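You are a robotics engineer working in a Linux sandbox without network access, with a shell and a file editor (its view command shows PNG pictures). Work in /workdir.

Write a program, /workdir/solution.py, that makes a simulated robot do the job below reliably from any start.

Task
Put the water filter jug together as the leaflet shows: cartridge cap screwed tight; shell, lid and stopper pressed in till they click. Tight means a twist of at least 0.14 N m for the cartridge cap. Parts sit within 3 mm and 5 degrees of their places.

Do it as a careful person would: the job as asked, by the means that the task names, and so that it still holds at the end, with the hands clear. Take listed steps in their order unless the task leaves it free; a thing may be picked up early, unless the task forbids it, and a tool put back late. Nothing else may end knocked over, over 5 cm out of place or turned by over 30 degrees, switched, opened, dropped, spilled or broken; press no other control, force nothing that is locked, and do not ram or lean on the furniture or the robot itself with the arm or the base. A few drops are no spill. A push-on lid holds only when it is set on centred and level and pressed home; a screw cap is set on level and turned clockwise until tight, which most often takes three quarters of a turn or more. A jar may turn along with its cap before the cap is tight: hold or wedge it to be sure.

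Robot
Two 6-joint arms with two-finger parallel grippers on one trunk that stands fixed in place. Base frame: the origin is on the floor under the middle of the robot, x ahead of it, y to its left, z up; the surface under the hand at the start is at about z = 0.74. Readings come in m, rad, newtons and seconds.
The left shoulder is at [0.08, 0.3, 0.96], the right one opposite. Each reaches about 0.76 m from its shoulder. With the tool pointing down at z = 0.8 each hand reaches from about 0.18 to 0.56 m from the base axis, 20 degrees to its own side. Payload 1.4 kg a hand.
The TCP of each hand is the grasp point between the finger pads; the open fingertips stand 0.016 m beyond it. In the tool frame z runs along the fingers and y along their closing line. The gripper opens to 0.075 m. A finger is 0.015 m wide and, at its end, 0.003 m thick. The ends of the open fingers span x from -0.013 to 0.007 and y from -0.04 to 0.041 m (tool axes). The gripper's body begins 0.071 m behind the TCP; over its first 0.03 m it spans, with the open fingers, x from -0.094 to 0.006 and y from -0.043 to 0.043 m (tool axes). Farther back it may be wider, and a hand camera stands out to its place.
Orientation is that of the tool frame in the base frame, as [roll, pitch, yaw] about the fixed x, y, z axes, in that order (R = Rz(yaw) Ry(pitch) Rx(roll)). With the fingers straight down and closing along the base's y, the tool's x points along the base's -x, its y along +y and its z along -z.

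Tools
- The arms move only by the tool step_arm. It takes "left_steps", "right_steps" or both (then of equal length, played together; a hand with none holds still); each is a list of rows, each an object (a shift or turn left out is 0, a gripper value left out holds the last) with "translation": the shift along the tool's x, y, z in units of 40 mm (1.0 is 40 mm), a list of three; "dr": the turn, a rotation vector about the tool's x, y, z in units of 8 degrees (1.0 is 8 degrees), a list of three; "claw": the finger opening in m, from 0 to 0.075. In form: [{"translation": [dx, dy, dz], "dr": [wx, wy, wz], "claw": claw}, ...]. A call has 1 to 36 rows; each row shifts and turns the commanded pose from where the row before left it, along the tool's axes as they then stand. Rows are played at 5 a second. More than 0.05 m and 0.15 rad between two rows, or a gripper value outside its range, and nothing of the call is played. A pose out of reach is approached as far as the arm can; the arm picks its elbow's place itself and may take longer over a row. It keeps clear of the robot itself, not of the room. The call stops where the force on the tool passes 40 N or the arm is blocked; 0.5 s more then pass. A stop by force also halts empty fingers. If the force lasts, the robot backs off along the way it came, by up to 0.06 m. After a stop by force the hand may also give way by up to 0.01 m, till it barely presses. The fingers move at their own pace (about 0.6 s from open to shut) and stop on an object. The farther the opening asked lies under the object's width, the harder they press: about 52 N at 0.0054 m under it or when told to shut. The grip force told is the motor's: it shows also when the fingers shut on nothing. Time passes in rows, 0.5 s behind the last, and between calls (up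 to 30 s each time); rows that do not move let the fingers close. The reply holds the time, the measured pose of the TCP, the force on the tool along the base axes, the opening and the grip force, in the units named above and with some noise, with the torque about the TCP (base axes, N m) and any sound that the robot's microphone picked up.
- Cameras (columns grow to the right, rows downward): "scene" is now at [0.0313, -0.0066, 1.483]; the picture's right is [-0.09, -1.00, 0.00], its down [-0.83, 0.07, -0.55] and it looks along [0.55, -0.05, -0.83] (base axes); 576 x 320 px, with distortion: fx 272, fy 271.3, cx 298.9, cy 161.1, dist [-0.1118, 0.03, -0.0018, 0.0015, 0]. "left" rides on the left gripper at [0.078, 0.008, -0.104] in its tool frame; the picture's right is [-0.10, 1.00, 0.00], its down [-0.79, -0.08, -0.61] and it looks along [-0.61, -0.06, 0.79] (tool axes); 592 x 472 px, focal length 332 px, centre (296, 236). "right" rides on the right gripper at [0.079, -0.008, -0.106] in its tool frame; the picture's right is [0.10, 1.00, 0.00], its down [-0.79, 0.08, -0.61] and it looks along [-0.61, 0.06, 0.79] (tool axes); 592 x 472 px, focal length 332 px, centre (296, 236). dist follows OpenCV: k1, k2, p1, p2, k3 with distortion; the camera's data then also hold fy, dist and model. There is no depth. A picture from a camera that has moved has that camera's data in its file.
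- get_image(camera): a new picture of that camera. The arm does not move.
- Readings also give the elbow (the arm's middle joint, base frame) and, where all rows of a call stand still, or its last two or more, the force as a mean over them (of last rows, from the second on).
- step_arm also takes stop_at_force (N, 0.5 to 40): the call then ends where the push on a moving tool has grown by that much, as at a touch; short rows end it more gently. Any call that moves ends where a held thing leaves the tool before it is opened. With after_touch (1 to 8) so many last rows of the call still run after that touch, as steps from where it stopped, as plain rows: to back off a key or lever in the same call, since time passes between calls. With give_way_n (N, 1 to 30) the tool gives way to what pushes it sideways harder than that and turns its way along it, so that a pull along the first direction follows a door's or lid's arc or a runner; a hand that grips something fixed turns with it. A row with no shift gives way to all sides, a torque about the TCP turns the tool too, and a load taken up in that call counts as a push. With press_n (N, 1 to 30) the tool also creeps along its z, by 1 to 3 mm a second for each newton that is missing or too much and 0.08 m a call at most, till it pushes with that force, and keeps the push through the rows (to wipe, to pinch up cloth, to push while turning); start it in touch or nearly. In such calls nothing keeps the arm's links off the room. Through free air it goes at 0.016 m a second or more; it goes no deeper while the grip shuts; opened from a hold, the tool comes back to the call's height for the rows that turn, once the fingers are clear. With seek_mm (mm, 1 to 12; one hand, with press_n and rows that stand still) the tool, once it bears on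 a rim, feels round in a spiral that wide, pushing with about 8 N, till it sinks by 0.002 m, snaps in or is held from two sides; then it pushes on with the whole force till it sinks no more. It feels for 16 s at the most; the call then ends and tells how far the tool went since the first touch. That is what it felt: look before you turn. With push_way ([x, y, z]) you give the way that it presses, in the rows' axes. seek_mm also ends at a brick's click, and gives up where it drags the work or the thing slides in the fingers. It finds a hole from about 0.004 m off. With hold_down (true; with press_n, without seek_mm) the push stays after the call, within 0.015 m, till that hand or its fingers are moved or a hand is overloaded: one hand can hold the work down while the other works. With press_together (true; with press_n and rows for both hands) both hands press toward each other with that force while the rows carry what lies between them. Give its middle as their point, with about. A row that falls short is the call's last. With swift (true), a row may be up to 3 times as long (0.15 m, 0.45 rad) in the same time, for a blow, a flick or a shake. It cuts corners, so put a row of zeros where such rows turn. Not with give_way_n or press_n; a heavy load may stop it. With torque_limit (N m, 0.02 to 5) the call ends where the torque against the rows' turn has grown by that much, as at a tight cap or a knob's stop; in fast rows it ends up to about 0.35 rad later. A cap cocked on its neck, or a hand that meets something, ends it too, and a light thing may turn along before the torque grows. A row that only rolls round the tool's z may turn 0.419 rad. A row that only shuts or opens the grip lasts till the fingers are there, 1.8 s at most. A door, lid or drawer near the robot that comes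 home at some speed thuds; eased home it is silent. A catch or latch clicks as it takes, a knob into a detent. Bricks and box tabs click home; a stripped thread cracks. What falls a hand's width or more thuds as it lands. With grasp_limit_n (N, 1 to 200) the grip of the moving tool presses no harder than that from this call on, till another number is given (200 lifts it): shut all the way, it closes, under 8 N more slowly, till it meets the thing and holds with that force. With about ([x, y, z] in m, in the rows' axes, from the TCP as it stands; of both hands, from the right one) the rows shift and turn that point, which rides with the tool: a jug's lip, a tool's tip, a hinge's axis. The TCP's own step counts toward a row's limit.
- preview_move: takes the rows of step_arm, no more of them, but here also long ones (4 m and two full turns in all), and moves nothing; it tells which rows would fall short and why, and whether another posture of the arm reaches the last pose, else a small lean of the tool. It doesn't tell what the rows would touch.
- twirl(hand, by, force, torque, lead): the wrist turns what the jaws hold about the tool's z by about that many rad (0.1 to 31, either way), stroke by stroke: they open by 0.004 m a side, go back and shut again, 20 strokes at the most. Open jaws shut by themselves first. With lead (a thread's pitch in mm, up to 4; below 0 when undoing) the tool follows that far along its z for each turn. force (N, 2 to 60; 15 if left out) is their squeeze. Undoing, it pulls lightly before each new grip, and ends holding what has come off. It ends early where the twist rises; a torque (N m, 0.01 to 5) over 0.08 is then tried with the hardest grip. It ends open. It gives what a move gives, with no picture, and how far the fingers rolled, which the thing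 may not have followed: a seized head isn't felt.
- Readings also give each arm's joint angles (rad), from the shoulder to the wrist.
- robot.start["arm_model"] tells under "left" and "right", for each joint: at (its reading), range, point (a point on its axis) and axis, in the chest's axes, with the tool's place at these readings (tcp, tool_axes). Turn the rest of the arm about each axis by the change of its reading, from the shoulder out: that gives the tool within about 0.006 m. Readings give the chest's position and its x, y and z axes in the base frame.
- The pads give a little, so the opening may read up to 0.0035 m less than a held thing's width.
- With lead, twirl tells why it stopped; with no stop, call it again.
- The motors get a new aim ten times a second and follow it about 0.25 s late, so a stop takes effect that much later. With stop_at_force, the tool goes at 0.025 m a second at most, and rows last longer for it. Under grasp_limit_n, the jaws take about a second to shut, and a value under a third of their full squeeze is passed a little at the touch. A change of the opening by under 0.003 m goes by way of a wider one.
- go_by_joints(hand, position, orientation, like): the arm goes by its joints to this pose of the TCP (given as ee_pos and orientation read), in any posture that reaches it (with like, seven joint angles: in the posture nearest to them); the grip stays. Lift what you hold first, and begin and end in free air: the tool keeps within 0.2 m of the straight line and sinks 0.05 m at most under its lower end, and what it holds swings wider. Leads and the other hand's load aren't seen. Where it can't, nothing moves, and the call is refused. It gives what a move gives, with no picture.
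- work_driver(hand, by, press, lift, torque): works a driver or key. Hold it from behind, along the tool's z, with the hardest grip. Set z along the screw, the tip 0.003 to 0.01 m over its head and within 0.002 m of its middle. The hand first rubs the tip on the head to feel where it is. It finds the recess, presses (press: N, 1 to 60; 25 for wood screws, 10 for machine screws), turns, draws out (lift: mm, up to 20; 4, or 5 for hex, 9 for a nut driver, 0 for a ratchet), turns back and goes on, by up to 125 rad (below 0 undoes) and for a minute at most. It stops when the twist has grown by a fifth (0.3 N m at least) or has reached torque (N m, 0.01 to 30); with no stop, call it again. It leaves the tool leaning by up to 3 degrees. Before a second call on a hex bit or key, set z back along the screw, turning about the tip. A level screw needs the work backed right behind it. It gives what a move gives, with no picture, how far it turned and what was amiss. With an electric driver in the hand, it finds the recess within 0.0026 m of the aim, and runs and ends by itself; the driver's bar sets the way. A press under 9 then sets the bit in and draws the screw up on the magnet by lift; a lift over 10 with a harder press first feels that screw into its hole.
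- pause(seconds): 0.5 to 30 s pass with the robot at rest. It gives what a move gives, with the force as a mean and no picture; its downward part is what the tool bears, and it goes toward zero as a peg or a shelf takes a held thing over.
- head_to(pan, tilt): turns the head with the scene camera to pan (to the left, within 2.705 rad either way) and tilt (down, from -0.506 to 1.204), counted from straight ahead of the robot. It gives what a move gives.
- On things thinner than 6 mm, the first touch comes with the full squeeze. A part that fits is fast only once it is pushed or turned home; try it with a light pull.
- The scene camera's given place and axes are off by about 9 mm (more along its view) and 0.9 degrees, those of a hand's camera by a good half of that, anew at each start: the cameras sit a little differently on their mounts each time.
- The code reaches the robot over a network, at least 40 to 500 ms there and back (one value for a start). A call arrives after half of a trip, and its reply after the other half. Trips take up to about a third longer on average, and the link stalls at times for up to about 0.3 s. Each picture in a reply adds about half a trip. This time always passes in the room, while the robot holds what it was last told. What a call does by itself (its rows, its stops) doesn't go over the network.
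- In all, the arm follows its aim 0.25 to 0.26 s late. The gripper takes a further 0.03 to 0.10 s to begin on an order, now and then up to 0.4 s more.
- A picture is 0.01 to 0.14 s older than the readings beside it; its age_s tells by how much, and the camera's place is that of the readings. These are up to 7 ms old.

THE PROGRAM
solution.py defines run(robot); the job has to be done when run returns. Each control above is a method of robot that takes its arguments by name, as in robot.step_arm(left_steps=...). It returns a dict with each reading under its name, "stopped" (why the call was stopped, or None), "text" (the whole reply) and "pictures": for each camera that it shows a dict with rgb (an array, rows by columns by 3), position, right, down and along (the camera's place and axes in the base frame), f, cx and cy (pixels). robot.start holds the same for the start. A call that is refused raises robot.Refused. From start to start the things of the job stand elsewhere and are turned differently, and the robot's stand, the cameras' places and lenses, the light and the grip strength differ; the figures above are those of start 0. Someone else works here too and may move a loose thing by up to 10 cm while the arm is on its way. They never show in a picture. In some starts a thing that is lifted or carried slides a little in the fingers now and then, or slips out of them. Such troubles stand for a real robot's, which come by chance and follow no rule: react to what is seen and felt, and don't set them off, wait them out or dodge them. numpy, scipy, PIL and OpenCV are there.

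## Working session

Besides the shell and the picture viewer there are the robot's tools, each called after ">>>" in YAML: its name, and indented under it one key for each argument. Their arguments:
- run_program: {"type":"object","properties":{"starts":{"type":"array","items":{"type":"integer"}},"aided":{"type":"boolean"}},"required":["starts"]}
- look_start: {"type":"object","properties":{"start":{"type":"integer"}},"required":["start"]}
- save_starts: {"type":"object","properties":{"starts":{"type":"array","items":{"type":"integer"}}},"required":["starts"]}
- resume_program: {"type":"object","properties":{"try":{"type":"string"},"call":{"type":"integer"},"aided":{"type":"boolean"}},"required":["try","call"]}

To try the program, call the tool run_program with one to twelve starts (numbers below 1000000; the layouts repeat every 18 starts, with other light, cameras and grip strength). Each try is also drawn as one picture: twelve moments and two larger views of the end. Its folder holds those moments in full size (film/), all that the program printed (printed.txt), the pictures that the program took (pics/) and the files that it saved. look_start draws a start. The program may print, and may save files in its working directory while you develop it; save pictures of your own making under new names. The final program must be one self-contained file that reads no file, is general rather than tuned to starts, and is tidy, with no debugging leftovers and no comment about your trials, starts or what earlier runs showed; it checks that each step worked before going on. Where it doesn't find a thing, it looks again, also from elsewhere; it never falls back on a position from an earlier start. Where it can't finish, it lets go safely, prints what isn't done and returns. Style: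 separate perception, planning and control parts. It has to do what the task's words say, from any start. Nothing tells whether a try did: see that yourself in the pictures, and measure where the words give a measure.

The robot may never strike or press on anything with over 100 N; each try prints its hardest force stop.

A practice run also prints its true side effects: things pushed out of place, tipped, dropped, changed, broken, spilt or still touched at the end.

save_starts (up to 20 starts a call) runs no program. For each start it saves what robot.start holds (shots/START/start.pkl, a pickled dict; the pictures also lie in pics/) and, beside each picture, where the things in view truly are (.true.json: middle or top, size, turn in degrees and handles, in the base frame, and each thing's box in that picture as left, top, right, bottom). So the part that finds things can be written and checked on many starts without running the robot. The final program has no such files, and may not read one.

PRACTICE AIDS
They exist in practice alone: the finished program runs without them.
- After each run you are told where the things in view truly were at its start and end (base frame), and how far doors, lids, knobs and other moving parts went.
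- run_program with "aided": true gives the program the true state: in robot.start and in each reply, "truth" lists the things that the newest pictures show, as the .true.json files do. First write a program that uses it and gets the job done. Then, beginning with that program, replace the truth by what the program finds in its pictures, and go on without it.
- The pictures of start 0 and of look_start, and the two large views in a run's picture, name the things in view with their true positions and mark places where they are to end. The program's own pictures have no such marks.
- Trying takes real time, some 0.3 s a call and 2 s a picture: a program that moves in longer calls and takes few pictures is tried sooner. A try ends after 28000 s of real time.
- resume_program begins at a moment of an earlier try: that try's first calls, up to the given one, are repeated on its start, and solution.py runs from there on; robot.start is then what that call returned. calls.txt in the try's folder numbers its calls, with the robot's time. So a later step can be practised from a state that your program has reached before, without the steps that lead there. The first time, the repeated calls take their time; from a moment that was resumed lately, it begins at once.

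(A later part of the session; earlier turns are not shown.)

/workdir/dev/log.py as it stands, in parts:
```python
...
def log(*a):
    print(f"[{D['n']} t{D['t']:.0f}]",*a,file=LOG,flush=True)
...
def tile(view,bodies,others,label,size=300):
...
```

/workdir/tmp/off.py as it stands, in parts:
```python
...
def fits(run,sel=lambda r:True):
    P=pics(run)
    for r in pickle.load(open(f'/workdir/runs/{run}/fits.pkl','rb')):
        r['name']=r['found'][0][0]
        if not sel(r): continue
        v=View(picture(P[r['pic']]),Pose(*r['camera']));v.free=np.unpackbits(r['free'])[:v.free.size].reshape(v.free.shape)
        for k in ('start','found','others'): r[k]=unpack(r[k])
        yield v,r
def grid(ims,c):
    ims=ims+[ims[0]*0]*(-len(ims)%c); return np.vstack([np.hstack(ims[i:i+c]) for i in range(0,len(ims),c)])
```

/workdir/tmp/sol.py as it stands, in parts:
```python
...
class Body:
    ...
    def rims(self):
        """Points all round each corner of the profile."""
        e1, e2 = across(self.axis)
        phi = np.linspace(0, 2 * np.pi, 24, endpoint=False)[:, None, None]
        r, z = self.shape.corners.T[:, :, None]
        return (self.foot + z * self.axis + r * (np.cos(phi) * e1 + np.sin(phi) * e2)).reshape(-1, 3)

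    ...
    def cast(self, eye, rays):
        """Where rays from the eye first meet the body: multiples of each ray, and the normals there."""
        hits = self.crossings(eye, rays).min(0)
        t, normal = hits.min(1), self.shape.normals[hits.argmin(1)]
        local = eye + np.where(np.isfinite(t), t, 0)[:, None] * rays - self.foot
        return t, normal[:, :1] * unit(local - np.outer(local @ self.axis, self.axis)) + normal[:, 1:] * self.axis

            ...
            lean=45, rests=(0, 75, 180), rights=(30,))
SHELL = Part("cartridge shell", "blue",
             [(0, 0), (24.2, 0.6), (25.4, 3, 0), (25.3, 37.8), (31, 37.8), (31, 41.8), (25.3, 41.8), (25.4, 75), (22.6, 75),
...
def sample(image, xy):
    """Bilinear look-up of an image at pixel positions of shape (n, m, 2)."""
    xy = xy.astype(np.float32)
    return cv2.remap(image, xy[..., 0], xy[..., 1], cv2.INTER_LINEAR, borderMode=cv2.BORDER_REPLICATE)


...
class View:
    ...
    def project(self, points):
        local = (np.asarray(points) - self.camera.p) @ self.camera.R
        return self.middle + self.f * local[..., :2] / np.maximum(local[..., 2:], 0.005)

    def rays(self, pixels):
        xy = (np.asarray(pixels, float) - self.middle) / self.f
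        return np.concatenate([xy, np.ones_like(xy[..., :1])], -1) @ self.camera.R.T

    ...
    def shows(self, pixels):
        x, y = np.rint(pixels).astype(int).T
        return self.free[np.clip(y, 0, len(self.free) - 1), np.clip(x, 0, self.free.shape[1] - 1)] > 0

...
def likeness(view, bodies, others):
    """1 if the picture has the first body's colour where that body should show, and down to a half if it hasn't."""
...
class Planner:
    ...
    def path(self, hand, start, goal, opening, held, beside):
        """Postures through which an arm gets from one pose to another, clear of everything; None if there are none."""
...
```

```bash
cd /workdir; for x in "020_start111 321 336" "020_start109 352 373" "020_start101 466 476" "020_start103 518 540"; do echo "== $x"; W=130 ./mv_ $x | sed -E 's/ dq.*//'; done
```

```text
== 020_start111 321 336
322 t448.6 r 2 p [393.5 -20.4 935.8] lag [-1.7 -0.6 -1.5] [0.2 0.5 -0.1] F [0.1 -0.4 0.1] T [0 -2 -1] w68.5
323 t449.7 r 2 p [392.5 -21 934.6] lag [-1.3 -0.6 -0.8] [0.2 0.4 -0.2] F [0.5 1.2 0.3] T [-4 1 -5] w68.5
324 t451.4 r 2 p [392.2 -20.7 934.7] lag [-1 -0.9 -0.9] [0.1 0.2 -0.1] F [0.1 1.1 -0.3] T [-6 2 4] w57.6
325 t452.5 r 2 p [392.2 -20.7 934.7] lag [-1 -0.9 -0.9] [0.1 0.2 -0.1] F [0.7 0.8 0.1] T [-8 2 -2] w57.6
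326 t454.4 r 6 p [391.6 -21.7 931.6] lag [-23.8 -24.7 -57.3] [-8.4 8.5 -0.2] F [-4.5 -2.8 17.1] T [5 -20 1] w57.6
327 t456.2 r 4 p [391.3 -21.6 931.3] lag [-30.4 -28 -57.6] [-8.9 10.1 -1.3] F [0.6 1.1 21.6] T [9 -39 10] w57.6
328 t457.1 r 1 p [391.5 -21.2 931.2] lag [-29.7 -28 -60.4] [-9.2 9.9 -0.2] F [-2.2 -1.6 20.4] T [24 -57 -1] w57.6
329 t458.9 r 4 p [390 -21.9 929.8] lag [-32.5 -28.2 -59.4] [-9 10.8 -1.3] F [1.8 2.5 22 ] T [-12 -35 10] w57.6
330 t460.0 r 1 p [390.1 -21.6 929.9] lag [-32.6 -28.6 -60.7] [-9.3 10.7 -0.4] F [0.4 2.7 21.1] T [-5 -12 -6] w57.6
331 t461.4 r 4 p [389.5 -21.1 929.9] lag [-33.7 -27.7 -60.7] [-8.8 11.2 -1.5] F [0.5 1.4 21.2] T [-27 -35 6] w57.6
332 t462.4 r 1 p [390.4 -19.1 931.8] lag [-26 -22.4 -49.4] [-7 9 -0.3] F [1.4 3.3 18.6] T [-16 -4 -7] w57.6
333 t463.9 r 4 p [390.5 -18.8 931.8] lag [-25.5 -19.8 -49.1] [-6.2 9.2 -1.1] F [-1 0.1 15 ] T [-22 -29 11] w57.6
334 t465.5 r 5 p [391.7 -17.9 933.9] lag [-1.2 -0.9 -2.1] [-0.4 0.3 -0.1] F [-1.6 -1.5 0 ] T [-2 -7 -2] w57.6
335 t466.4 r 1 p [391.2 -18.4 933.9] lag [-0.7 -0.4 0 ] [-0.2 0.1 -0.1] F [-2.5 -1.3 0.8] T [0 -5 1] w57.6
336 t467.6 r 2 p [390.9 -18 934.1] lag [-0.4 -0.8 -0.2] [-0.2 0.2 -0.1] F [-0.5 -0.6 0.1] T [0 -1 -1] w68.5
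== 020_start109 352 373
352 t523.5 l 2 p [388.8 123.2 941.7] lag [-1.3 0.3 -1 ] [0.1 0.2 0 ] F [0.8 0.2 0.6] T [-2 2 -1] w57.9
353 t525.1 l 5 p [386.8 123.6 938 ] lag [-30.1 15.7 -36.3] [5 9 -0.5] F [-3.3 1.6 11.7] T [-16 -46 -5] w57.9
354 t526.5 l 4 p [386 125.9 938.2] lag [-30.3 17.2 -37 ] [4.3 9.4 -0.2] F [-1.6 -2.1 13.2] T [21 -14 9] w57.9
355 t527.3 l 1 p [386.1 125.7 937.9] lag [-31.4 16.9 -38.9] [5.1 9.7 -0.1] F [-0.4 -0.8 14.5] T [17 -13 -2] w57.9
356 t529.1 l 4 p [386.8 128.1 938.1] lag [-31.2 17 -39.1] [4.5 10 0.3] F [-1.6 -2 14.7] T [53 -38 2] w57.9
357 t529.9 l 1 p [386.3 127.8 937.9] lag [-30.7 17.2 -38.9] [4.9 9.7 0.1] F [-2.3 -1.1 13.9] T [39 -41 -2] w57.9
358 t531.3 l 4 p [387.7 129.8 937.7] lag [-29.5 16.7 -38.4] [4 9.9 0.5] F [-3 -2.6 15.7] T [41 -51 10] w57.9
359 t532.1 l 1 p [387.5 129 937.4] lag [-29.8 17 -38.4] [4.7 9.5 0.4] F [-2.4 -1.3 14.8] T [15 -59 2] w57.9
360 t533.5 l 4 p [389 131.2 937.4] lag [-27.6 15.6 -38 ] [4.1 9.4 0.2] F [-0.7 -1.1 14.4] T [17 -26 10] w58.0
361 t535.0 l 5 p [391.2 131.2 940.8] lag [-2.2 0 -3.4] [0.2 0.4 -0.1] F [-1.4 1 0.6] T [0 -7 0] w58.0
362 t535.9 l 1 p [391.2 131.4 941.5] lag [-2.2 -0.2 -0.7] [0.2 0.4 -0.1] F [-3.9 1 0.2] T [-1 -12 3] w58.0
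363 t537.0 l 2 p [390.8 131.1 941.6] lag [-1.8 0.1 -0.8] [0.1 0.4 -0 ] F [-1.3 1.3 -1.2] T [-1 -7 2] w69.0
364 t542.8 l 26 p [389 124.2 941.8] lag [-0.4 -0.1 -0.2] [0 -0.1 0.2] F [-1.4 0.8 -0.2] T [-1 -1 -1] w69.0
366 t544.3 l 2 p [389 124.2 941.8] lag [-0.2 -0.8 -0.1] [0 -0.1 0.2] F [0.1 0.9 -0.5] T [0 2 0] w69.0
367 t545.3 l 2 p [389.5 124 941 ] lag [-0.5 -1.2 0.7] [0.1 -0.2 0.2] F [-0.4 1.3 -0.6] T [1 -2 -3] w69.0
368 t546.3 l 2 p [389.2 123.2 942.3] lag [-0.4 -0.9 0.1] [0.1 -0.2 0.2] F [-1.8 0.8 0.1] T [-2 0 -5] w69.0
369 t547.5 l 2 p [389.3 122.9 942.4] lag [-0.5 -0.6 -0 ] [0.1 -0.1 -0.2] F [-0.8 0.8 0 ] T [-3 3 1] w57.8
370 t548.5 l 2 p [389.3 122.9 942.4] lag [-0.5 -0.6 -0 ] [0.1 -0.1 -0.2] F [-0.8 1.1 0.2] T [-5 -2 -1] w57.8
371 t550.1 l 5 p [386.5 122.6 938 ] lag [-28.6 16.1 -35.5] [5.1 9 -0.4] F [0 0.1 12.9] T [-41 -27 -7] w57.8
372 t551.5 l 4 p [387.1 125.9 938 ] lag [-30.3 16.5 -36 ] [4.3 9.1 -0.4] F [0.9 -1.7 14.7] T [8 -21 6] w57.8
373 t552.3 l 1 p [386.9 126 937.5] lag [-30.3 16.1 -38.5] [5 9.5 -0.2] F [-0.5 -0.5 14.9] T [11 -2 0] w57.8
== 020_start101 466 476
466 t638.2 r 2 p [396.5 -19.2 934.2] lag [0.4 3.3 4.9] [1.1 -0.1 0.6] F [-1 0.1 -0.8] T [2 -1 -3] w68.3
467 t639.2 r 2 p [396.5 -19.2 934.3] lag [0.7 3.9 6 ] [1.1 -0.1 0.6] F [-1.8 -0.9 -1.4] T [3 -1 -1] w68.3
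468 t640.2 r 2 p [397.9 -17.5 938.6] lag [-0.5 2.8 2.9] [0.8 0.2 0.6] F [-1.1 -1.3 -1.1] T [-5 -5 -2] w68.3
469 t641.2 r 2 p [397.4 -18.3 936.8] lag [-0.7 3 2.8] [0.9 0 0.7] F [1.3 1.1 0.2] T [-4 1 3] w68.3
470 t643.0 r 2 p [396.9 -18.4 936.8] lag [-0.2 3.1 2.8] [1 -0.1 0.4] F [-0.3 -0.7 0.2] T [6 -5 -4] w57.6
471 t644.0 r 2 p [396.9 -18.4 936.8] lag [-0.2 3.1 2.8] [1 -0.1 0.4] F [-0.9 -0.8 1 ] T [4 -10 2] w57.6
472 t646.0 r 7 p [395.5 -23 929.8] lag [-33.7 -35.8 -69 ] [-11.9 10.9 0.1] F [-2.2 -0.8 22.5] T [29 -6 1] w57.6
473 t646.9 r 4 p [396.2 -17 937.3] lag [-47.1 -47.4 -77.6] [-17 12.1 -19.6] F [-5.3 -3.6 -0.1] T [9 -16 -2] w57.6
474 t647.7 r 1 p [396.1 -17.7 936.5] lag [0.1 0.7 0.8] [0.2 -0.1 0.2] F [-0.7 -0.9 0.5] T [5 4 6] w57.6
475 t648.5 r 1 p [396.1 -17.7 936.5] lag [0.1 0.7 0.8] [0.2 -0.1 0.2] F [-1.9 -0.5 0.3] T [6 4 0] w57.6
476 t649.8 r 2 p [395.6 -18.4 935.2] lag [0.6 1.4 2.1] [0.6 -0.6 0.1] F [-0.3 -0.3 -0.7] T [4 0 2] w68.5
== 020_start103 518 540
518 t713.5 r 2 p [393.1 -66.4 935.7] lag [1.7 -1.7 0.9] [-0.2 -0.1 -0.1] F [-1.9 -0.2 1.2] T [1 -4 -4] w68.8
520 t715.2 r 2 p [393.9 -67.6 935.9] lag [1.4 -0.9 0.9] [-0.2 -0.1 -0.1] F [-0.9 -0.4 -1.2] T [0 0 -2] w68.8
521 t717.0 r 2 p [394 -67.2 936 ] lag [1.3 -1.3 0.8] [-0.1 -0.2 -0.2] F [0.2 0 -0.7] T [1 -2 0] w57.6
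522 t718.1 r 2 p [394 -67.2 936 ] lag [1.3 -1.3 0.8] [-0.1 -0.2 -0.2] F [-0.4 0.2 0.4] T [5 -9 -4] w57.6
523 t720.0 r 6 p [391.8 -68.1 933.4] lag [-30.1 -25.6 -53.1] [-8.1 9.9 -0.5] F [-1.1 -0.6 19.1] T [14 -42 -1] w57.6
524 t721.8 r 4 p [391.2 -66 932.7] lag [-35.9 -29 -53.1] [-8.8 11.3 -2.5] F [0.7 -0.2 19.2] T [4 -33 27] w57.6
525 t722.7 r 1 p [388.3 -66.3 927.3] lag [-43.1 -34.9 -61.5] [-10.4 13.2 -0.6] F [-0.9 -2.4 23.3] T [15 -24 -3] w57.6
526 t723.8 r 4 p [395 -61.8 936.6] lag [-54.3 -39 -71.1] [-13.6 14.7 -18.8] F [-0.3 0.3 0.9] T [0 -4 -2] w57.6
527 t724.7 r 1 p [394.6 -62.3 936.4] lag [0.4 0.5 0.2] [-0 -0.1 0.2] F [0.4 0.4 1.9] T [3 -3 4] w57.6
528 t725.6 r 1 p [394.6 -62.3 936.3] lag [0.4 0.5 0.3] [-0 -0.1 0.2] F [0.2 -0.6 1.5] T [0 -5 1] w57.6
529 t726.9 r 2 p [391.4 -64.3 934.4] lag [3.6 2.5 2.2] [0.5 -1.1 0.4] F [-0.5 -0.6 0.3] T [2 -2 2] w68.5
530 t729.1 r 8 p [391 -67.9 932.8] lag [2.8 1 3.3] [0.6 -0.4 -0.1] F [4.9 2.1 1 ] T [1 1 -1] w68.5
531 t730.2 r 2 p [392.8 -68.5 935.5] lag [3 2.3 2.9] [0.8 -0.5 0.1] F [-1.9 -1.5 -1 ] T [-5 -3 -6] w68.5
532 t731.3 r 2 p [394.3 -67.2 936.1] lag [2.3 2.2 2.7] [0.9 -0.6 0.2] F [-0.5 -0.6 -0.2] T [-2 0 2] w68.5
534 t733.1 r 2 p [395.6 -64.5 935.5] lag [2.9 2.9 3.4] [0.8 -0.6 0.2] F [-5.7 -3.5 -2.2] T [-4 -2 0] w68.5
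535 t734.2 r 2 p [396.8 -62.5 935.4] lag [2.7 2.3 4 ] [0.8 -0.5 0.2] F [-0.1 -1.3 -1.2] T [-3 -4 -1] w68.5
536 t735.7 r 2 p [397.8 -61.6 935.8] lag [1.7 1.4 3.6] [0.8 -0.6 0.2] F [-1.4 -0.6 -0.1] T [1 -3 1] w57.3
537 t736.8 r 2 p [397.8 -61.6 935.8] lag [1.7 1.4 3.6] [0.8 -0.6 0.2] F [-1.9 -0.9 0.3] T [-1 -7 1] w57.3
538 t738.9 r 7 p [393.1 -64.7 929.7] lag [-36 -30.1 -62.4] [-9.3 12.5 -0.7] F [2.4 0.7 25.9] T [19 -24 8] w57.3
539 t739.9 r 4 p [398.9 -62.3 935.1] lag [-48.9 -34.1 -68.2] [-12.9 13.3 -20 ] F [0.5 0.1 0.1] T [2 -1 2] w57.3
540 t740.8 r 1 p [398.3 -62.7 934.7] lag [0.6 0.4 0.4] [0.2 -0.1 -0.1] F [0.2 1.1 0.1] T [0 -1 4] w57.3
```

```bash
cd /workdir; for x in "020_start109 340 400" "020_start101 440 480" "020_start103 505 560" "016_start55 396 470"; do echo "== $x"; set -- $x; awk -v a=$2 -v b=$3 '{n=substr($1,2)+0} n>=a&&n<=b' runs/$1/log.txt | grep -E "TRUTH|TEXT|twist" | sed -E 's/ +/ /g; s/\| carbon[^|]*\| screen[^|]*//; s/cartridge //g'; done; ls runs/020_start111; sed -n '329,333p' runs/020_start111/calls.txt | cut -c1-300
```

```text
== 020_start109 340 400
[343 t509] twist 20:1 20:5 20:5 20:1
[348 t518] TRUTH jug [391. 137.5] -90.0 | tank [0. 0.5 0. ] y-110 t0 | shell [ 0. 0.5 -33.5] y-149 t0 | cap [ 0. 0.5 34.7] y-48 t0
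[360 t534] TEXT heard: pop
[360 t534] twist 20:9 20:2 20:10 20:10
[365 t543] TRUTH jug [391.4 137.5] -91.0 | tank [0.6 0.5 0. ] y-111 t0 | shell [ 0.6 0.5 -32.5] y-150 t0 | cap [ 0.6 0.5 34.7] y-128 t0
[371 t550] TEXT heard: snap
[378 t560] twist 20:6 20:3 20:0 20:4
[383 t569] TRUTH jug [391.4 138.5] -91.0 | tank [ 0.6 -0.5 0. ] y-110 t0 | shell [ 0.6 -0.5 -33.5] y-150 t0 | cap [ 0.6 -0.5 32.7] y151 t0
[396 t585] twist 20:2 20:7 20:3 20:9
== 020_start101 440 480
[444 t610] twist 20:11 19:15 19:16 18:13
[449 t620] TRUTH jug [392.4 -10.5] -91.0 | tank [-0.4 -2.5 0. ] y54 t0 | shell [ -0.4 -2.5 -33.5] y-37 t0 | cap [-0.4 -2.5 30.7] y111 t0
[459 t632] twist 3:STOP
[465 t637] TRUTH jug [392.4 -10.5] -91.0 | tank [-0.4 -2.5 0. ] y54 t0 | shell [ -0.4 -2.5 -33.5] y-38 t0 | cap [-0.4 -2.5 30.7] y109 t0
[473 t647] TEXT heard: pop
[473 t647] twist 1:STOP
[474 t648] TEXT heard: snap
[478 t652] TRUTH jug [391.9 -11.5] -92.0 | tank [ 0.1 -0.5 0. ] y53 t0 | shell [ 0.1 -0.5 -33.5] y-39 t0 | cap [ 0.1 -0.5 30.7] y108 t0
== 020_start103 505 560
[513 t703] twist 19:8 19:9 19:8 18:31
[519 t714] TRUTH jug [394.9 -59.5] -92.0 | tank [-2.9 -2.5 0. ] y152 t0 | shell [ -2.9 -2.5 -33.5] y-131 t0 | cap [-2.9 -2.5 30.7] y-54 t0
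[524 t722] TEXT heard: pop
[526 t724] twist 18:27 2:STOP
[533 t731] TRUTH jug [395.7 -58.6] -94.0 | tank [0.3 0.6 0. ] y153 t0 | shell [ 0.3 0.6 -32.5] y-142 t0 | cap [ 0.3 0.6 31.7] y-72 t0
[538 t739] TEXT heard: snap
[539 t740] twist 1:STOP
[545 t745] TRUTH jug [395.3 -58.5] -93.0 | tank [1.7 0.5 0. ] y154 t0 | shell [ 1.7 0.5 -33.5] y-142 t0 | cap [ 1.7 0.5 30.7] y-72 t0
[554 t757] twist 1:STOP
[559 t762] TRUTH jug [396.3 -57.5] -93.0 | tank [-0.3 -0.5 0. ] y154 t0 | shell [ -0.3 -0.5 -33.5] y-143 t0 | cap [-0.3 -0.5 30.7] y-73 t0
== 016_start55 396 470
[396 t507] TRUTH jug [407.4 150.5] -91.0 | tank [ 0.6 -3.5 0. ] y-94 t0 | shell [ 0.6 -3.5 -33.5] y-148 t0 | cap [ 0.6 -3.5 34.7] y33 t0
[399 t518] TRUTH jug [407.4 150.5] -91.0 | tank [ 0.6 -3.5 0. ] y-94 t0 | shell [ 0.6 -3.5 -33.5] y-148 t0 | cap [ 0.6 -3.5 34.7] y33 t0
[402 t521] TRUTH jug [407.4 150.5] -91.0 | tank [ 0.6 -3.5 0. ] y-94 t0 | shell [ 0.6 -3.5 -33.5] y-148 t0 | cap [ 0.6 -3.5 34.7] y33 t0
[413 t536] twist 20:7 20:5 20:4 20:9
[414 t538] TEXT heard: pop
[418 t545] TRUTH jug [407.4 150.5] -91.0 | tank [-0.4 -1.5 0. ] y-95 t0 | shell [ -1.4 -1.5 -33.5] y-148 t0 | cap [-1.4 -1.5 33.7] y-46 t0
[433 t563] twist 20:2 20:5 19:4 20:7
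[438 t572] TRUTH jug [407.4 150.5] -91.0 | tank [-0.4 -1.5 0. ] y-95 t0 | shell [ -0.4 -1.5 -32.5] y-149 t0 | cap [-0.4 -1.5 34.7] y-124 t0
[442 t577] TEXT heard: snap
[449 t588] twist 20:4 20:10 20:5 20:3
[454 t597] TRUTH jug [407.9 151.5] -92.0 | tank [-2.9 -1.5 0. ] y-95 t0 | shell [ -2.9 -1.5 -33.5] y-149 t0 | cap [-2.9 -1.5 32.7] y157 t0
[468 t614] twist 20:0 20:5 20:4 20:0
calls.txt
film
film.png
fits.pkl
fits0.jpg
fits1.jpg
fits2.jpg
fits3.jpg
log.txt
moves.txt
pics
printed.txt
solution.py
states.pkl
329 458.9 s step_arm
330 460.0 s step_arm
331 461.4 s step_arm
332 462.4 s step_arm
333 463.9 s step_arm
```

```bash
cd /workdir; grep -E "TRUTH jug|TROUBLE|\] fit " runs/020_start102/log.txt | sed -E 's/\|.*//; s/ +/ /g' | awk '{k=$0; sub(/^\[[^]]*\]/,"",k); if(k!=p) print; p=k}' | cut -c1-150 | head -50
```

```text
[19 t34] fit tank
[35 t67] TRUTH jug [492. -10.5] -90.0 
[72 t109] fit cartridge shell
[88 t138] TRUTH jug [492. -10.5] -90.0 
[127 t180] fit carbon block
[143 t207] TROUBLE in insert : the arm was stopped (stopped in row 8 (right hand): the held thing left the tool; the commanded pose is now the measure
[152 t221] fit carbon block
[196 t292] TROUBLE in insert : the arm was stopped (stopped in row 8 (right hand): the held thing left the tool; the commanded pose is now the measure
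[205 t305] fit carbon block
[211 t316] TROUBLE in take : the carbon block is not where it was
[218 t327] fit carbon block
[234 t355] TRUTH jug [492. -10.5] -90.0 
[269 t390] fit screen
[290 t434] TRUTH jug [492. -10.5] -90.0 
[310 t455] fit cartridge cap
[328 t488] TRUTH jug [492. -10.5] -90.0 
[376 t548] TRUTH jug [491. -11.5] -90.0 
[394 t574] TRUTH jug [490. -12.5] -90.0 
[413 t601] TRUTH jug [488. -13.5] -90.0 
[432 t628] TRUTH jug [486. -14.5] -90.0 
[450 t655] TRUTH jug [485. -15.5] -90.0 
[486 t708] TRUTH jug [484. -16.5] -90.0 
[505 t736] TRUTH jug [483. -16.5] -90.0 
[521 t761] TRUTH jug [481.4 -18.5] -91.0 
[536 t780] TRUTH jug [479.9 -19.5] -92.0 
[551 t799] TRUTH jug [476.7 -22. ] -101.0 
[551 t799] fit lid
[569 t832] TRUTH jug [476.7 -22. ] -101.0 
[606 t868] TRUTH jug [476.3 -21.9] -100.0 
[638 t939] fit stopper
[655 t973] TRUTH jug [476.3 -21.9] -100.0 
[682 t999] TRUTH jug [476.7 -22. ] -101.0 
```

```bash
cd /workdir; ./lg 020_start103 570 600; echo; ./lg 020_start103 745 772
```

```text
[576 t790] check_held 0.86 lid c[272.5 256.9 793.6] ax[-8.7 11.3] tilt14.4 moved [-1.3 1.3 0.4]
[576 t790] insert left
[578 t798] check_held 0.65 lid c[390.7 -67.5 977.5] ax[-0.4 -1.3] tilt1.3 moved [-0.1 -0.5 -7 ]
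[578 t798] take_fix 0.00 tank c[393.1 -64.2 912 ] ax[0 -0.] tilt0.0 moved [0 0 0.]
[578 t798] TROUBLE in insert : the jug is not where it was
[578 t798] recover
[578 t798] free_hands
[580 t801] put_down left lid c[294.2 332.3 754 ] ax[0 0.] tilt0.0
[582 t807] check_held 0.83 lid c[293.2 330.3 788.6] ax[0 -0.2] tilt0.2 moved [-0.1 0 0.2]
[592 t818] lower False miss [-1.6 0.9 -27.1] -> [-0.1 0.4 -16.4]
[596 t825] survey
[598 t826] JUG 0.55 [393.1 -64.2] -93
[598 t826] SURVEY lid [288 324] stopper [247 47]
[598 t826] fit lid
[598 t826] fetch lid
[598 t826] examine lid
[598 t826] survey lid
[600 t829] JUG 0.54 [393.1 -64.2] -93
[600 t829] SURVEY lid [288 322] stopper [247 47]
[600 t829] look_at lid c[288.7 322.1 754 ] ax[0 0.] tilt0.0 

[745 t1078] take 0.73 stopper c[251.7 36.5 763.5] ax[-0.4 6.7] tilt6.7 moved [-2.5 0.5 -0.6]
[751 t1085] check_held 0.66 stopper c[251 39.3 798.2] ax[0.3 6.3] tilt6.3 moved [0.9 1.7 0.1]
[751 t1085] insert left
[753 t1091] check_held 0.62 stopper c[389 -59.9 1003.8] ax[0.2 0.4] tilt0.5 moved [0.2 -0.2 -0.1]
[753 t1091] take_fix 0.34 tank c[391.4 -72.5 919.3] ax[-0.5 4.2] tilt4.2 moved [-0.7 -8.7 7.3]
[753 t1091] TROUBLE in insert : the jug is not where it was
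[753 t1091] recover
[753 t1091] free_hands
[755 t1096] put_down left stopper c[464.2 352.2 754.3] ax[0 0.] tilt0.0
[757 t1102] check_held 0.64 stopper c[460 350.3 791.3] ax[0.8 0.3] tilt0.9 moved [-0.3 -0.1 0.1]
[765 t1110] lower False miss [0.1 -0.7 -28.4] -> [-0.5 0.2 -21 ]
[769 t1118] survey
[771 t1119] JUG 0.56 [392.1 -63.8] -92
[771 t1119] SURVEY stopper [460 344]
[771 t1119] fit stopper
[771 t1119] fetch stopper
[771 t1119] examine stopper
[771 t1119] survey stopper
```

```bash
cd /workdir/tmp; cat tl.py; ls ../runs/020_start103/pics | grep -E "^(578|753)" ; OMP_NUM_THREADS=1 python tl.py ../runs/020_start103 578 753
```

```text
"""tl.py RUN pic... : tiles of the recorded fits"""
from off import *
calls=list(map(int,sys.argv[2:]));ims=[]
for v,r in fits(sys.argv[1],lambda r:r['pic'] in calls): ims.append(tile(v,r['found'],r['others'],f"{r['pic']} {r['label']} {r['name'][-6:]} {r['match']:.2f}",size=int(os.environ.get('S',260))))
cv2.imwrite('/workdir/tmp/v1.png',grid(ims,min(4,len(ims))))
```

View /workdir/tmp/v1.png

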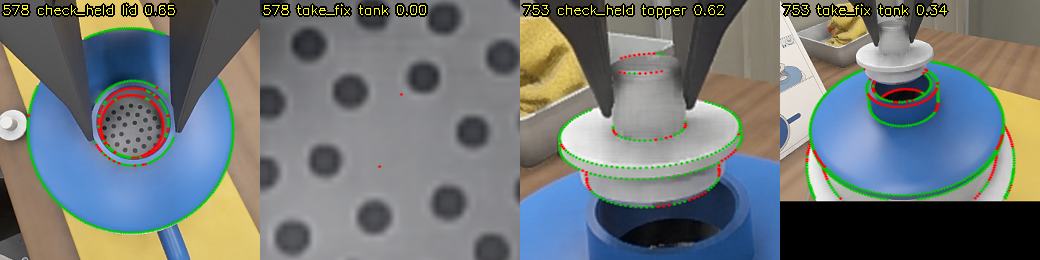

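```bash
cd /workdir/tmp; cat off.py; ls ../runs/020_start103/pics | tail -5; cd ..; W=220 ./lg 020_start103 600 660 "check_held|take_fix|FIX|take "; W=220 ./lg 020_start103 771 810 "check_held|take_fix|FIX|take "
```

```text
import sys,json,pickle,glob,time,os; sys.path.insert(0,'/workdir/tmp')
from sol import *
import sol
np.set_printoptions(precision=1,suppress=True,linewidth=170)
SH={s.name:s for s in (JUG,*PARTS)}
src=open('/workdir/dev/log.py').read(); exec(src[src.index('def tile'):src.index('def keep')]); exec(src[src.index('def mm'):src.index('_call=')])
def pics(run):
    calls=[int(l.split()[0]) for l in open(f'/workdir/runs/{run}/calls.txt') if 'get_image' in l]
    fs=sorted((f for f in glob.glob(f'/workdir/runs/{run}/pics/*.png') if '/000_' not in f),key=lambda f:int(os.path.basename(f).split('_')[0]))
    return dict(zip(calls[len(calls)-len(fs):],fs))
def picture(f):
    p=json.load(open(f[:-3]+'json'));p['rgb']=cv2.imread(f)[:,:,::-1];return p
def unpack(bs): return [x for b in bs for x in (Jug(b[1],b[2],b[3] if len(b)>3 else (0,-1,0)).pieces() if b[0]=='jug' else [Body(SH[b[0]],b[1],b[2])])]
def fits(run,sel=lambda r:True):
    P=pics(run)
    for r in pickle.load(open(f'/workdir/runs/{run}/fits.pkl','rb')):
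        r['name']=r['found'][0][0]
        if not sel(r): continue
        v=View(picture(P[r['pic']]),Pose(*r['camera']));v.free=np.unpackbits(r['free'])[:v.free.size].reshape(v.free.shape)
        for k in ('start','found','others'): r[k]=unpack(r[k])
        yield v,r
def grid(ims,c):
    ims=ims+[ims[0]*0]*(-len(ims)%c); return np.vstack([np.hstack(ims[i:i+c]) for i in range(0,len(ims),c)])
868_left.png
870_left.json
870_left.png
874_right.json
874_right.png
[602 t836] take left lid c[4.9 0 20 ] ax[-28.6 -0 ] tilt150.0 
[604 t843] take 0.65 lid c[289.5 319.4 749.6] ax[-0.4 3.7] tilt3.8 moved [0.8 -2.7 -4.4]
[606 t846] take 0.62 lid c[290.9 323.3 750.7] ax[-0.8 3.6] tilt3.7 moved [1.4 3.9 1.1]
[611 t852] check_held 0.61 lid c[289.6 326 788.8] ax[-0.8 3.4] tilt3.5 moved [0.7 3.1 0.2]
[613 t860] check_held 0.57 lid c[394.3 -66.1 983.2] ax[0.2 -0.1] tilt0.3 moved [-0 0 0.1]
[613 t860] take_fix 0.68 tank c[391.6 -71.6 919.3] ax[-0.1 4.4] tilt4.4 moved [-1.5 -7.4 7.3]
[613 t860] FIX [391.4 -65.2 882.6] [-2.3 3.4] held foot [2.3 0.7 86.6] tilt 4.6 | in hand [9.1 -0.1 33.3] lean 30.2 side 0.1
[620 t868] check_held 0.57 lid c[391.8 -66.3 976.7] ax[-0.1 4.4] tilt4.4 moved [-0 -0 0.]
[620 t868] take_fix 0.64 tank c[392.9 -70 920.8] ax[-0.4 4.4] tilt4.5 moved [1.3 1 1.4]
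[620 t868] FIX [392.3 -64.2 884.1] [-2.2 3.7] held foot [-1 -1.2 78.5] tilt 0.3 | in hand [9 -0.1 33.3] lean 30.2 side 0.1
[651 t898] take_fix 0.66 tank c[392.8 -70.9 919.5] ax[-0.6 4.3] tilt4.3 moved [-0.2 -6.7 7.5]
[651 t898] FIX [391.9 -64.1 882.7] [-2 3.6] 
[658 t918] take_fix 0.57 tank c[401.7 -57.5 909.6] ax[-0.3 0.6] tilt0.7 moved [8.7 6.7 -2.4]
[658 t918] FIX [401.3 -56.5 873.7] [-0.6 -0.2] 
[775 t1128] take left stopper c[4 0 18.4] ax[-28.6 -0 ] tilt150.0 
[777 t1132] take 0.79 stopper c[467.4 350.8 762.6] ax[-3.9 1.6] tilt4.2 moved [7.5 6.8 6.7]
[779 t1134] take 0.79 stopper c[466.5 350.8 761.3] ax[-4 1.5] tilt4.3 moved [-0.9 -0.1 -1.3]
[785 t1141] check_held 0.64 stopper c[462.1 349.4 795.7] ax[-3.1 2.4] tilt3.9 moved [-1.9 -0.3 -0.3]
[787 t1148] check_held 0.66 stopper c[391.8 -62.1 1006.2] ax[-0.2 0.8] tilt0.9 moved [0.2 -0.2 -0.2]
[787 t1148] take_fix 0.63 tank c[391.3 -72.5 918.4] ax[-0.2 4.3] tilt4.3 moved [-0.7 -8.7 6.4]
[787 t1148] FIX [391 -64.5 881.6] [-2.2 3.4] held foot [1.5 4.7 110 ] tilt 3.5 | in hand [12.8 -0.2 30.3] lean 30.2 side 0.5
[791 t1153] check_held 0.70 stopper c[391.7 -65.3 997.1] ax[-0.3 4.1] tilt4.1 moved [-0.1 0.1 0 ]
[791 t1153] take_fix 0.67 tank c[393.1 -70.9 919.2] ax[-0.4 4.4] tilt4.4 moved [1.8 0.9 1 ]
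[791 t1153] FIX [392.4 -63.5 882.7] [-2.1 3.6] held foot [-1.3 -1.1 100.3] tilt 0.5 | in hand [12.9 -0.1 30.2] lean 30.2 side 0.4
```

```bash
cd /workdir/tmp; cat > d20.py <<'EOF'
import glob,re,sys,numpy as np,collections
W=sys.argv[1];R=collections.defaultdict(list)
for d in sorted(f for k in sys.argv[2:] for f in glob.glob(f'/workdir/runs/{k}*')):
    part=None
    for l in open(d+'/log.txt'):
        if '] fit ' in l: part=l.split('] fit ')[1].strip().split()[-1]
        if part!=W: continue
        if 'take_fix' in l: m=float(l.split()[3])
        elif 'FIX' in l and 'lean' in l: R[5*round(float(l.split('lean')[1].split()[0])/5)].append(m)
for k in sorted(R): print(W,k,len(R[k]),sorted(R[k])[:8])
EOF
for p in tank shell block screen cap lid stopper; do python d20.py $p 016 018 019 020; done
cat > d21.py <<'EOF'
from off import *
for v,r in fits('020_start103',lambda r:r['pic'] in (753,787) and r['label']=='take_fix'):
    print(likeness(v,r['found'],r['others']),v.brightness)
    body=r['found'][0];eye=v.camera.p
    middle, rim = v.project(body.centre), v.project(body.rims()[::5])
    pixels = np.vstack([middle + share * (rim - middle) for share in (0.4, 0.85)]);rays=v.rays(pixels);depth=body.cast(eye,rays)[0];seen=v.shows(pixels)&np.isfinite(depth)
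    for o in (*r['found'][1:],*r['others']): seen&=o.cast(eye,rays)[0]>depth
    print(seen.sum(),len(seen),sample(v.smooth,pixels[None,seen])[0][:12])
EOF
python d21.py
```

```text
tank 15 2 [0.0, 0.65]
tank 20 23 [0.0, 0.0, 0.0, 0.0, 0.0, 0.59, 0.6, 0.6]
tank 25 137 [0.0, 0.0, 0.0, 0.0, 0.0, 0.0, 0.0, 0.0]
tank 30 17 [0.0, 0.0, 0.0, 0.0, 0.0, 0.0, 0.0, 0.63]
tank 35 12 [0.0, 0.0, 0.62, 0.65, 0.65, 0.65, 0.65, 0.67]
tank 45 4 [0.0, 0.0, 0.56, 0.57]
tank 50 7 [0.0, 0.0, 0.58, 0.59, 0.73, 0.74, 0.78]
shell 20 20 [0.73, 0.73, 0.73, 0.74, 0.74, 0.77, 0.78, 0.78]
shell 25 24 [0.71, 0.73, 0.76, 0.77, 0.78, 0.78, 0.79, 0.8]
shell 30 21 [0.73, 0.77, 0.77, 0.77, 0.78, 0.79, 0.79, 0.8]
shell 35 20 [0.71, 0.74, 0.75, 0.75, 0.76, 0.77, 0.77, 0.78]
shell 40 2 [0.69, 0.82]
block 25 31 [0.6, 0.72, 0.73, 0.75, 0.77, 0.77, 0.78, 0.78]
block 30 23 [0.59, 0.72, 0.72, 0.74, 0.76, 0.76, 0.76, 0.77]
block 35 18 [0.67, 0.77, 0.79, 0.79, 0.79, 0.8, 0.8, 0.81]
block 40 9 [0.75, 0.79, 0.79, 0.8, 0.84, 0.84, 0.85, 0.88]
block 45 4 [0.83, 0.84, 0.88, 0.89]
screen 20 21 [0.75, 0.75, 0.75, 0.75, 0.75, 0.76, 0.77, 0.77]
screen 25 28 [0.69, 0.71, 0.72, 0.74, 0.75, 0.75, 0.75, 0.76]
screen 30 10 [0.7, 0.74, 0.81, 0.82, 0.82, 0.84, 0.85, 0.85]
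screen 35 17 [0.63, 0.68, 0.69, 0.73, 0.74, 0.74, 0.75, 0.78]
screen 40 8 [0.65, 0.69, 0.72, 0.77, 0.83, 0.85, 0.87, 0.89]
cap 10 2 [0.77, 0.78]
cap 15 5 [0.65, 0.69, 0.7, 0.74, 0.79]
cap 20 22 [0.7, 0.72, 0.74, 0.75, 0.77, 0.77, 0.77, 0.77]
cap 25 43 [0.71, 0.71, 0.71, 0.71, 0.72, 0.72, 0.72, 0.74]
cap 30 29 [0.37, 0.7, 0.7, 0.7, 0.71, 0.71, 0.71, 0.72]
cap 35 9 [0.72, 0.74, 0.74, 0.75, 0.75, 0.76, 0.77, 0.81]
cap 40 18 [0.62, 0.63, 0.64, 0.64, 0.64, 0.65, 0.65, 0.65]
lid -15 6 [0.74, 0.74, 0.76, 0.86, 0.87, 0.88]
lid 20 34 [0.35, 0.35, 0.35, 0.37, 0.38, 0.39, 0.4, 0.41]
lid 25 32 [0.41, 0.42, 0.44, 0.45, 0.46, 0.46, 0.47, 0.5]
lid 30 6 [0.53, 0.55, 0.59, 0.6, 0.64, 0.68]
lid 35 6 [0.55, 0.59, 0.59, 0.63, 0.66, 0.67]
stopper 20 16 [0.54, 0.54, 0.55, 0.56, 0.57, 0.58, 0.58, 0.59]
stopper 25 20 [0.5, 0.51, 0.51, 0.53, 0.54, 0.55, 0.55, 0.56]
stopper 30 32 [0.54, 0.54, 0.54, 0.54, 0.54, 0.55, 0.56, 0.56]
stopper 35 8 [0.56, 0.57, 0.58, 0.59, 0.59, 0.59, 0.62, 0.62]
stopper 40 4 [0.59, 0.6, 0.61, 0.66]
stopper 50 2 [0.63, 0.64]
0.5 117.333336
5 106 [[176.3 176.2 176.5]
 [134.4 132.6 130.3]
 [  8.5   9.2   9.8]
 [  6.6  10.5  20.5]
 [  5.7  10.1  19.7]]
1.0 123.0
2 106 [[177.7 177.9 177.6]
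 [  3.7   9.3  21.2]]
```

```bash
cd /workdir/tmp; cat > d21.py <<'EOF'
from off import *
ims=[]
for d in sorted(glob.glob('/workdir/runs/019*')+glob.glob('/workdir/runs/020*')):
  run=os.path.basename(d)
  for v,r in fits(run,lambda r:r['label']=='take_fix' and r['name']=='tank' and 0<r['match']<0.5):
    body=r['found'][0];eye=v.camera.p
    middle, rim = v.project(body.centre), v.project(body.rims()[::5])
    pixels = np.vstack([middle + share * (rim - middle) for share in (0.4, 0.85)]);rays=v.rays(pixels);depth=body.cast(eye,rays)[0];seen=v.shows(pixels)&np.isfinite(depth)
    for o in (*r['found'][1:],*r['others']): seen&=o.cast(eye,rays)[0]>depth
    print(run,r['pic'],r['others'][-1].shape.name,f"{r['match']:.2f} like {likeness(v,r['found'],r['others']):.2f}",seen.sum(),np.median(sample(v.smooth,pixels[None,seen])[0],axis=0) if seen.any() else '',int(v.brightness))
    ims.append(tile(v,r['found'],r['others'],f"{run[-3:]} {r['pic']} {r['match']:.2f}",size=260))
cv2.imwrite('v1.png',grid(ims[:12],4))
EOF
python d21.py
```

```text
019_start71 550 lid 0.45 like 1.00 8 [173.2 180.4 183.8] 116
019_start80 369 cartridge cap 0.49 like 1.00 95 [117.2 114.5 103.7] 124
019_start80 399 cartridge cap 0.49 like 1.00 94 [105.8 103.1  94.1] 113
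019_start80 412 cartridge cap 0.48 like 1.00 95 [114.1 110.6 100.5] 121
019_start80 428 cartridge cap 0.50 like 1.00 93 [118.8 115.1 105.6] 126
019_start80 441 cartridge cap 0.49 like 1.00 94 [107.  104.   94.9] 114
019_start80 454 cartridge cap 0.49 like 1.00 95 [110.2 108.   98.2] 117
019_start80 467 cartridge cap 0.47 like 1.00 94 [114.3 111.3 101.4] 121
019_start80 482 cartridge cap 0.50 like 1.00 94 [106.6 103.5  94.7] 113
019_start80 514 cartridge cap 0.48 like 1.00 95 [116.3 113.1 103. ] 122
019_start80 533 cartridge cap 0.48 like 1.00 94 [106.5 104.2  94.9] 112
019_start80 545 cartridge cap 0.48 like 1.00 93 [101.7  99.8  89.9] 108
019_start80 612 cartridge cap 0.45 like 1.00 55 [124.2 123.3 113.2] 135
019_start80 643 cartridge cap 0.44 like 1.00 56 [120.6 120.5 110.9] 130
019_start80 674 cartridge cap 0.43 like 1.00 59 [123.  122.6 113.9] 133
019_start80 705 cartridge cap 0.44 like 1.00 56 [124.1 123.3 113.9] 134
019_start83 523 lid 0.41 like 1.00 15 [173.4 163.2 157. ] 120
019_start89 527 lid 0.40 like 1.00 11 [114.6 119.9 122.8] 90
019_start89 532 lid 0.41 like 1.00 9 [119.3 123.3 127.9] 94
019_start94 499 lid 0.46 like 1.00 12 [130.9 123.9 119.7] 115
019_start94 504 lid 0.49 like 1.00 12 [127.7 121.  116. ] 108
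019_start95 603 lid 0.47 like 1.00 10 [128.  124.3 116.8] 93
019_start95 608 lid 0.49 like 1.00 13 [144.9 140.2 133.2] 95
020_start101 495 lid 0.42 like 1.00 9 [145.3 145.5 148.1] 138
020_start101 498 lid 0.31 like 1.00 18 [161.3 162.4 165.4] 136
020_start102 619 cartridge cap 0.48 like 1.00 45 [151.  137.  123.1] 149
020_start103 753 stopper 0.34 like 0.50 5 [ 8.5 10.5 20.5] 117
020_start105 499 cartridge cap 0.50 like 1.00 22 [97.8 93.9 88.6] 81
020_start105 530 cartridge cap 0.49 like 1.00 20 [90.9 87.  82.5] 75
020_start105 555 cartridge cap 0.48 like 1.00 22 [99.8 95.7 90.6] 83
020_start106 471 lid 0.39 like 1.00 16 [120.1 119.  112.9] 109
020_start106 476 lid 0.37 like 1.00 17 [129.9 128.6 122.7] 115
020_start108 547 lid 0.44 like 1.00 13 [116.1 119.5 115.6] 98
020_start108 586 cartridge cap 0.50 like 1.00 14 [131.7 133.5 127.9] 104
020_start109 491 lid 0.35 like 1.00 11 [119.2 117.9 112.7] 112
020_start109 497 lid 0.23 like 1.00 14 [109.4 107.8 104. ] 105
020_start109 497 lid 0.42 like 1.00 12 [72.  71.5 69.8] 105
020_start109 515 lid 0.33 like 1.00 10 [133.7 129.6 120.9] 110
020_start109 515 lid 0.43 like 1.00 11 [127.7 124.5 115.7] 110
```

View /workdir/tmp/v1.png

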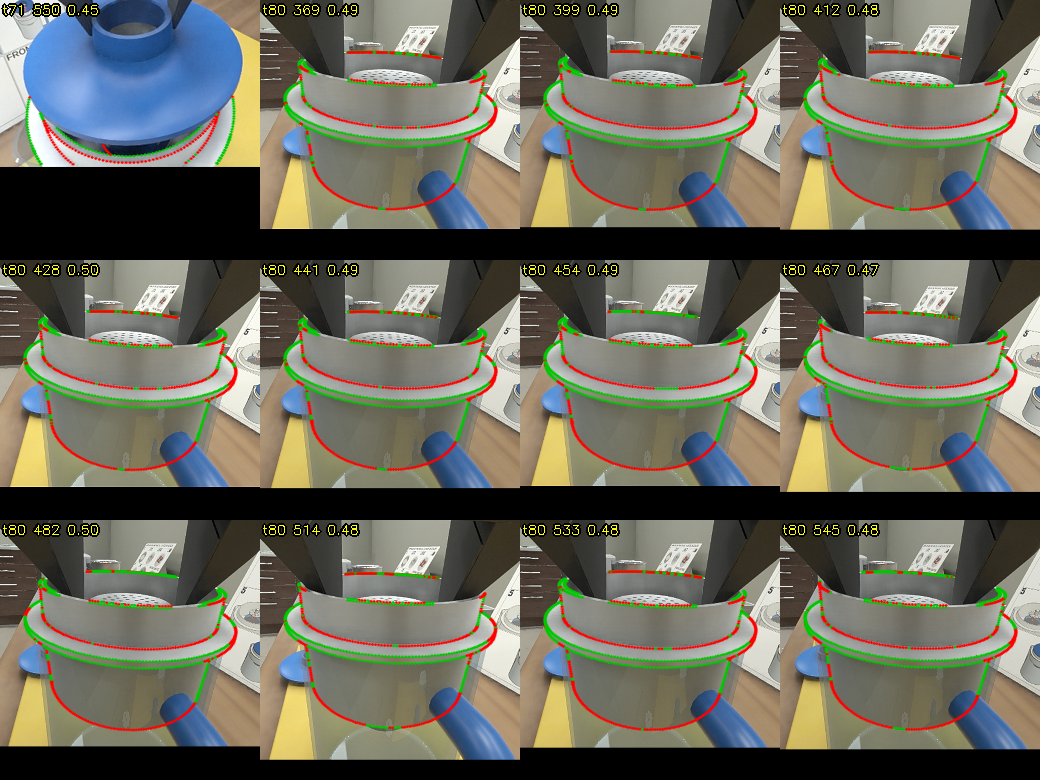

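```bash
cd /workdir/tmp; cat > d21.py <<'EOF'
from off import *
ims=[]
for run in ('020_start101','020_start109','020_start106','020_start103'):
  for v,r in fits(run,lambda r:r['label']=='take_fix' and r['name']=='tank' and r['others'] and r['others'][-1][0]=='lid'):
    ims.append(tile(v,r['found'],r['others'],f"{run[-3:]} {r['pic']} {r['match']:.2f}",size=300))
cv2.imwrite('v1.png',grid(ims[:16],4))
EOF
python d21.py; cd ..; W=200 ./lg 020_start109 488 540 "take_fix|FIX|lower|TRUTH"
```

```text
[491 t720] take_fix 0.35 tank c[402.1 134 925.6] ax[-0.6 1.5] tilt1.6 moved [1.2 -8.4 13.6]
[491 t720] FIX [401.3 136 889.2] [-1.2 1.1] held foot [-5.1 8.8 78.8] tilt 2.2 | in hand [7.7 -0.1 32.6] lean 19.8 side 0.2
[491 t720] TRUTH jug [394.1 142.4] -95.0 | tank [3.9 -0.4 0 ] y-116 t0 | lid [-0.1 14.6 88 ] y-160 t6
[497 t727] take_fix 0.23 tank c[402.4 129.8 919.6] ax[-0.7 1.3] tilt1.5 moved [0.3 -4.1 -5.7]
[497 t727] take_fix 0.42 tank c[407.4 125.6 919.1] ax[-7.2 5.5] tilt9.1 moved [5.3 -8.3 -6.2]
[497 t727] FIX [396.4 134 882.1] [-2.6 8.7] held foot [1.7 3.8 89.9] tilt 8.1 | in hand [7.7 -0.1 32.5] lean 19.9 side 0.3
[497 t727] TRUTH jug [394.1 142.4] -95.0 | tank [3.9 -0.4 0 ] y-116 t0 | lid [5.9 5.6 90 ] y-160 t4
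[503 t734] lower True miss [0.5 0.3 -4.2] -> [-0.9 0 0.2]
[512 t741] lower False miss [-0.5 0.3 -6.5] -> [-0.5 0.3 -4 ]
[515 t744] take_fix 0.33 tank c[405.7 127.8 924.6] ax[-7.9 5.3] tilt9.6 moved [-0.6 1.3 5 ]
[515 t744] take_fix 0.43 tank c[405 128.4 922.3] ax[-4.9 2.3] tilt5.4 moved [-1.3 1.9 2.7]
[515 t744] FIX [398.7 131.4 885.4] [-0.5 5.3] held foot [-1 0.1 78.5] tilt 3.9 | in hand [7.8 -0.1 32.4] lean 19.9 side 0.3
[515 t744] TRUTH jug [394.1 142.4] -95.0 | tank [3.9 -0.4 0 ] y-116 t0 | lid [1.9 1.6 79 ] y-160 t4
[519 t749] lower True miss [0.2 0.8 -3.4] -> [1.2 0.2 0.4]
[527 t755] lower True miss [-0.3 0.1 -7.2] -> [0.1 1 -0.1]
[528 t756] lower True miss [0.1 1 -3.1] -> [-0.3 -0.4 0.7]
```

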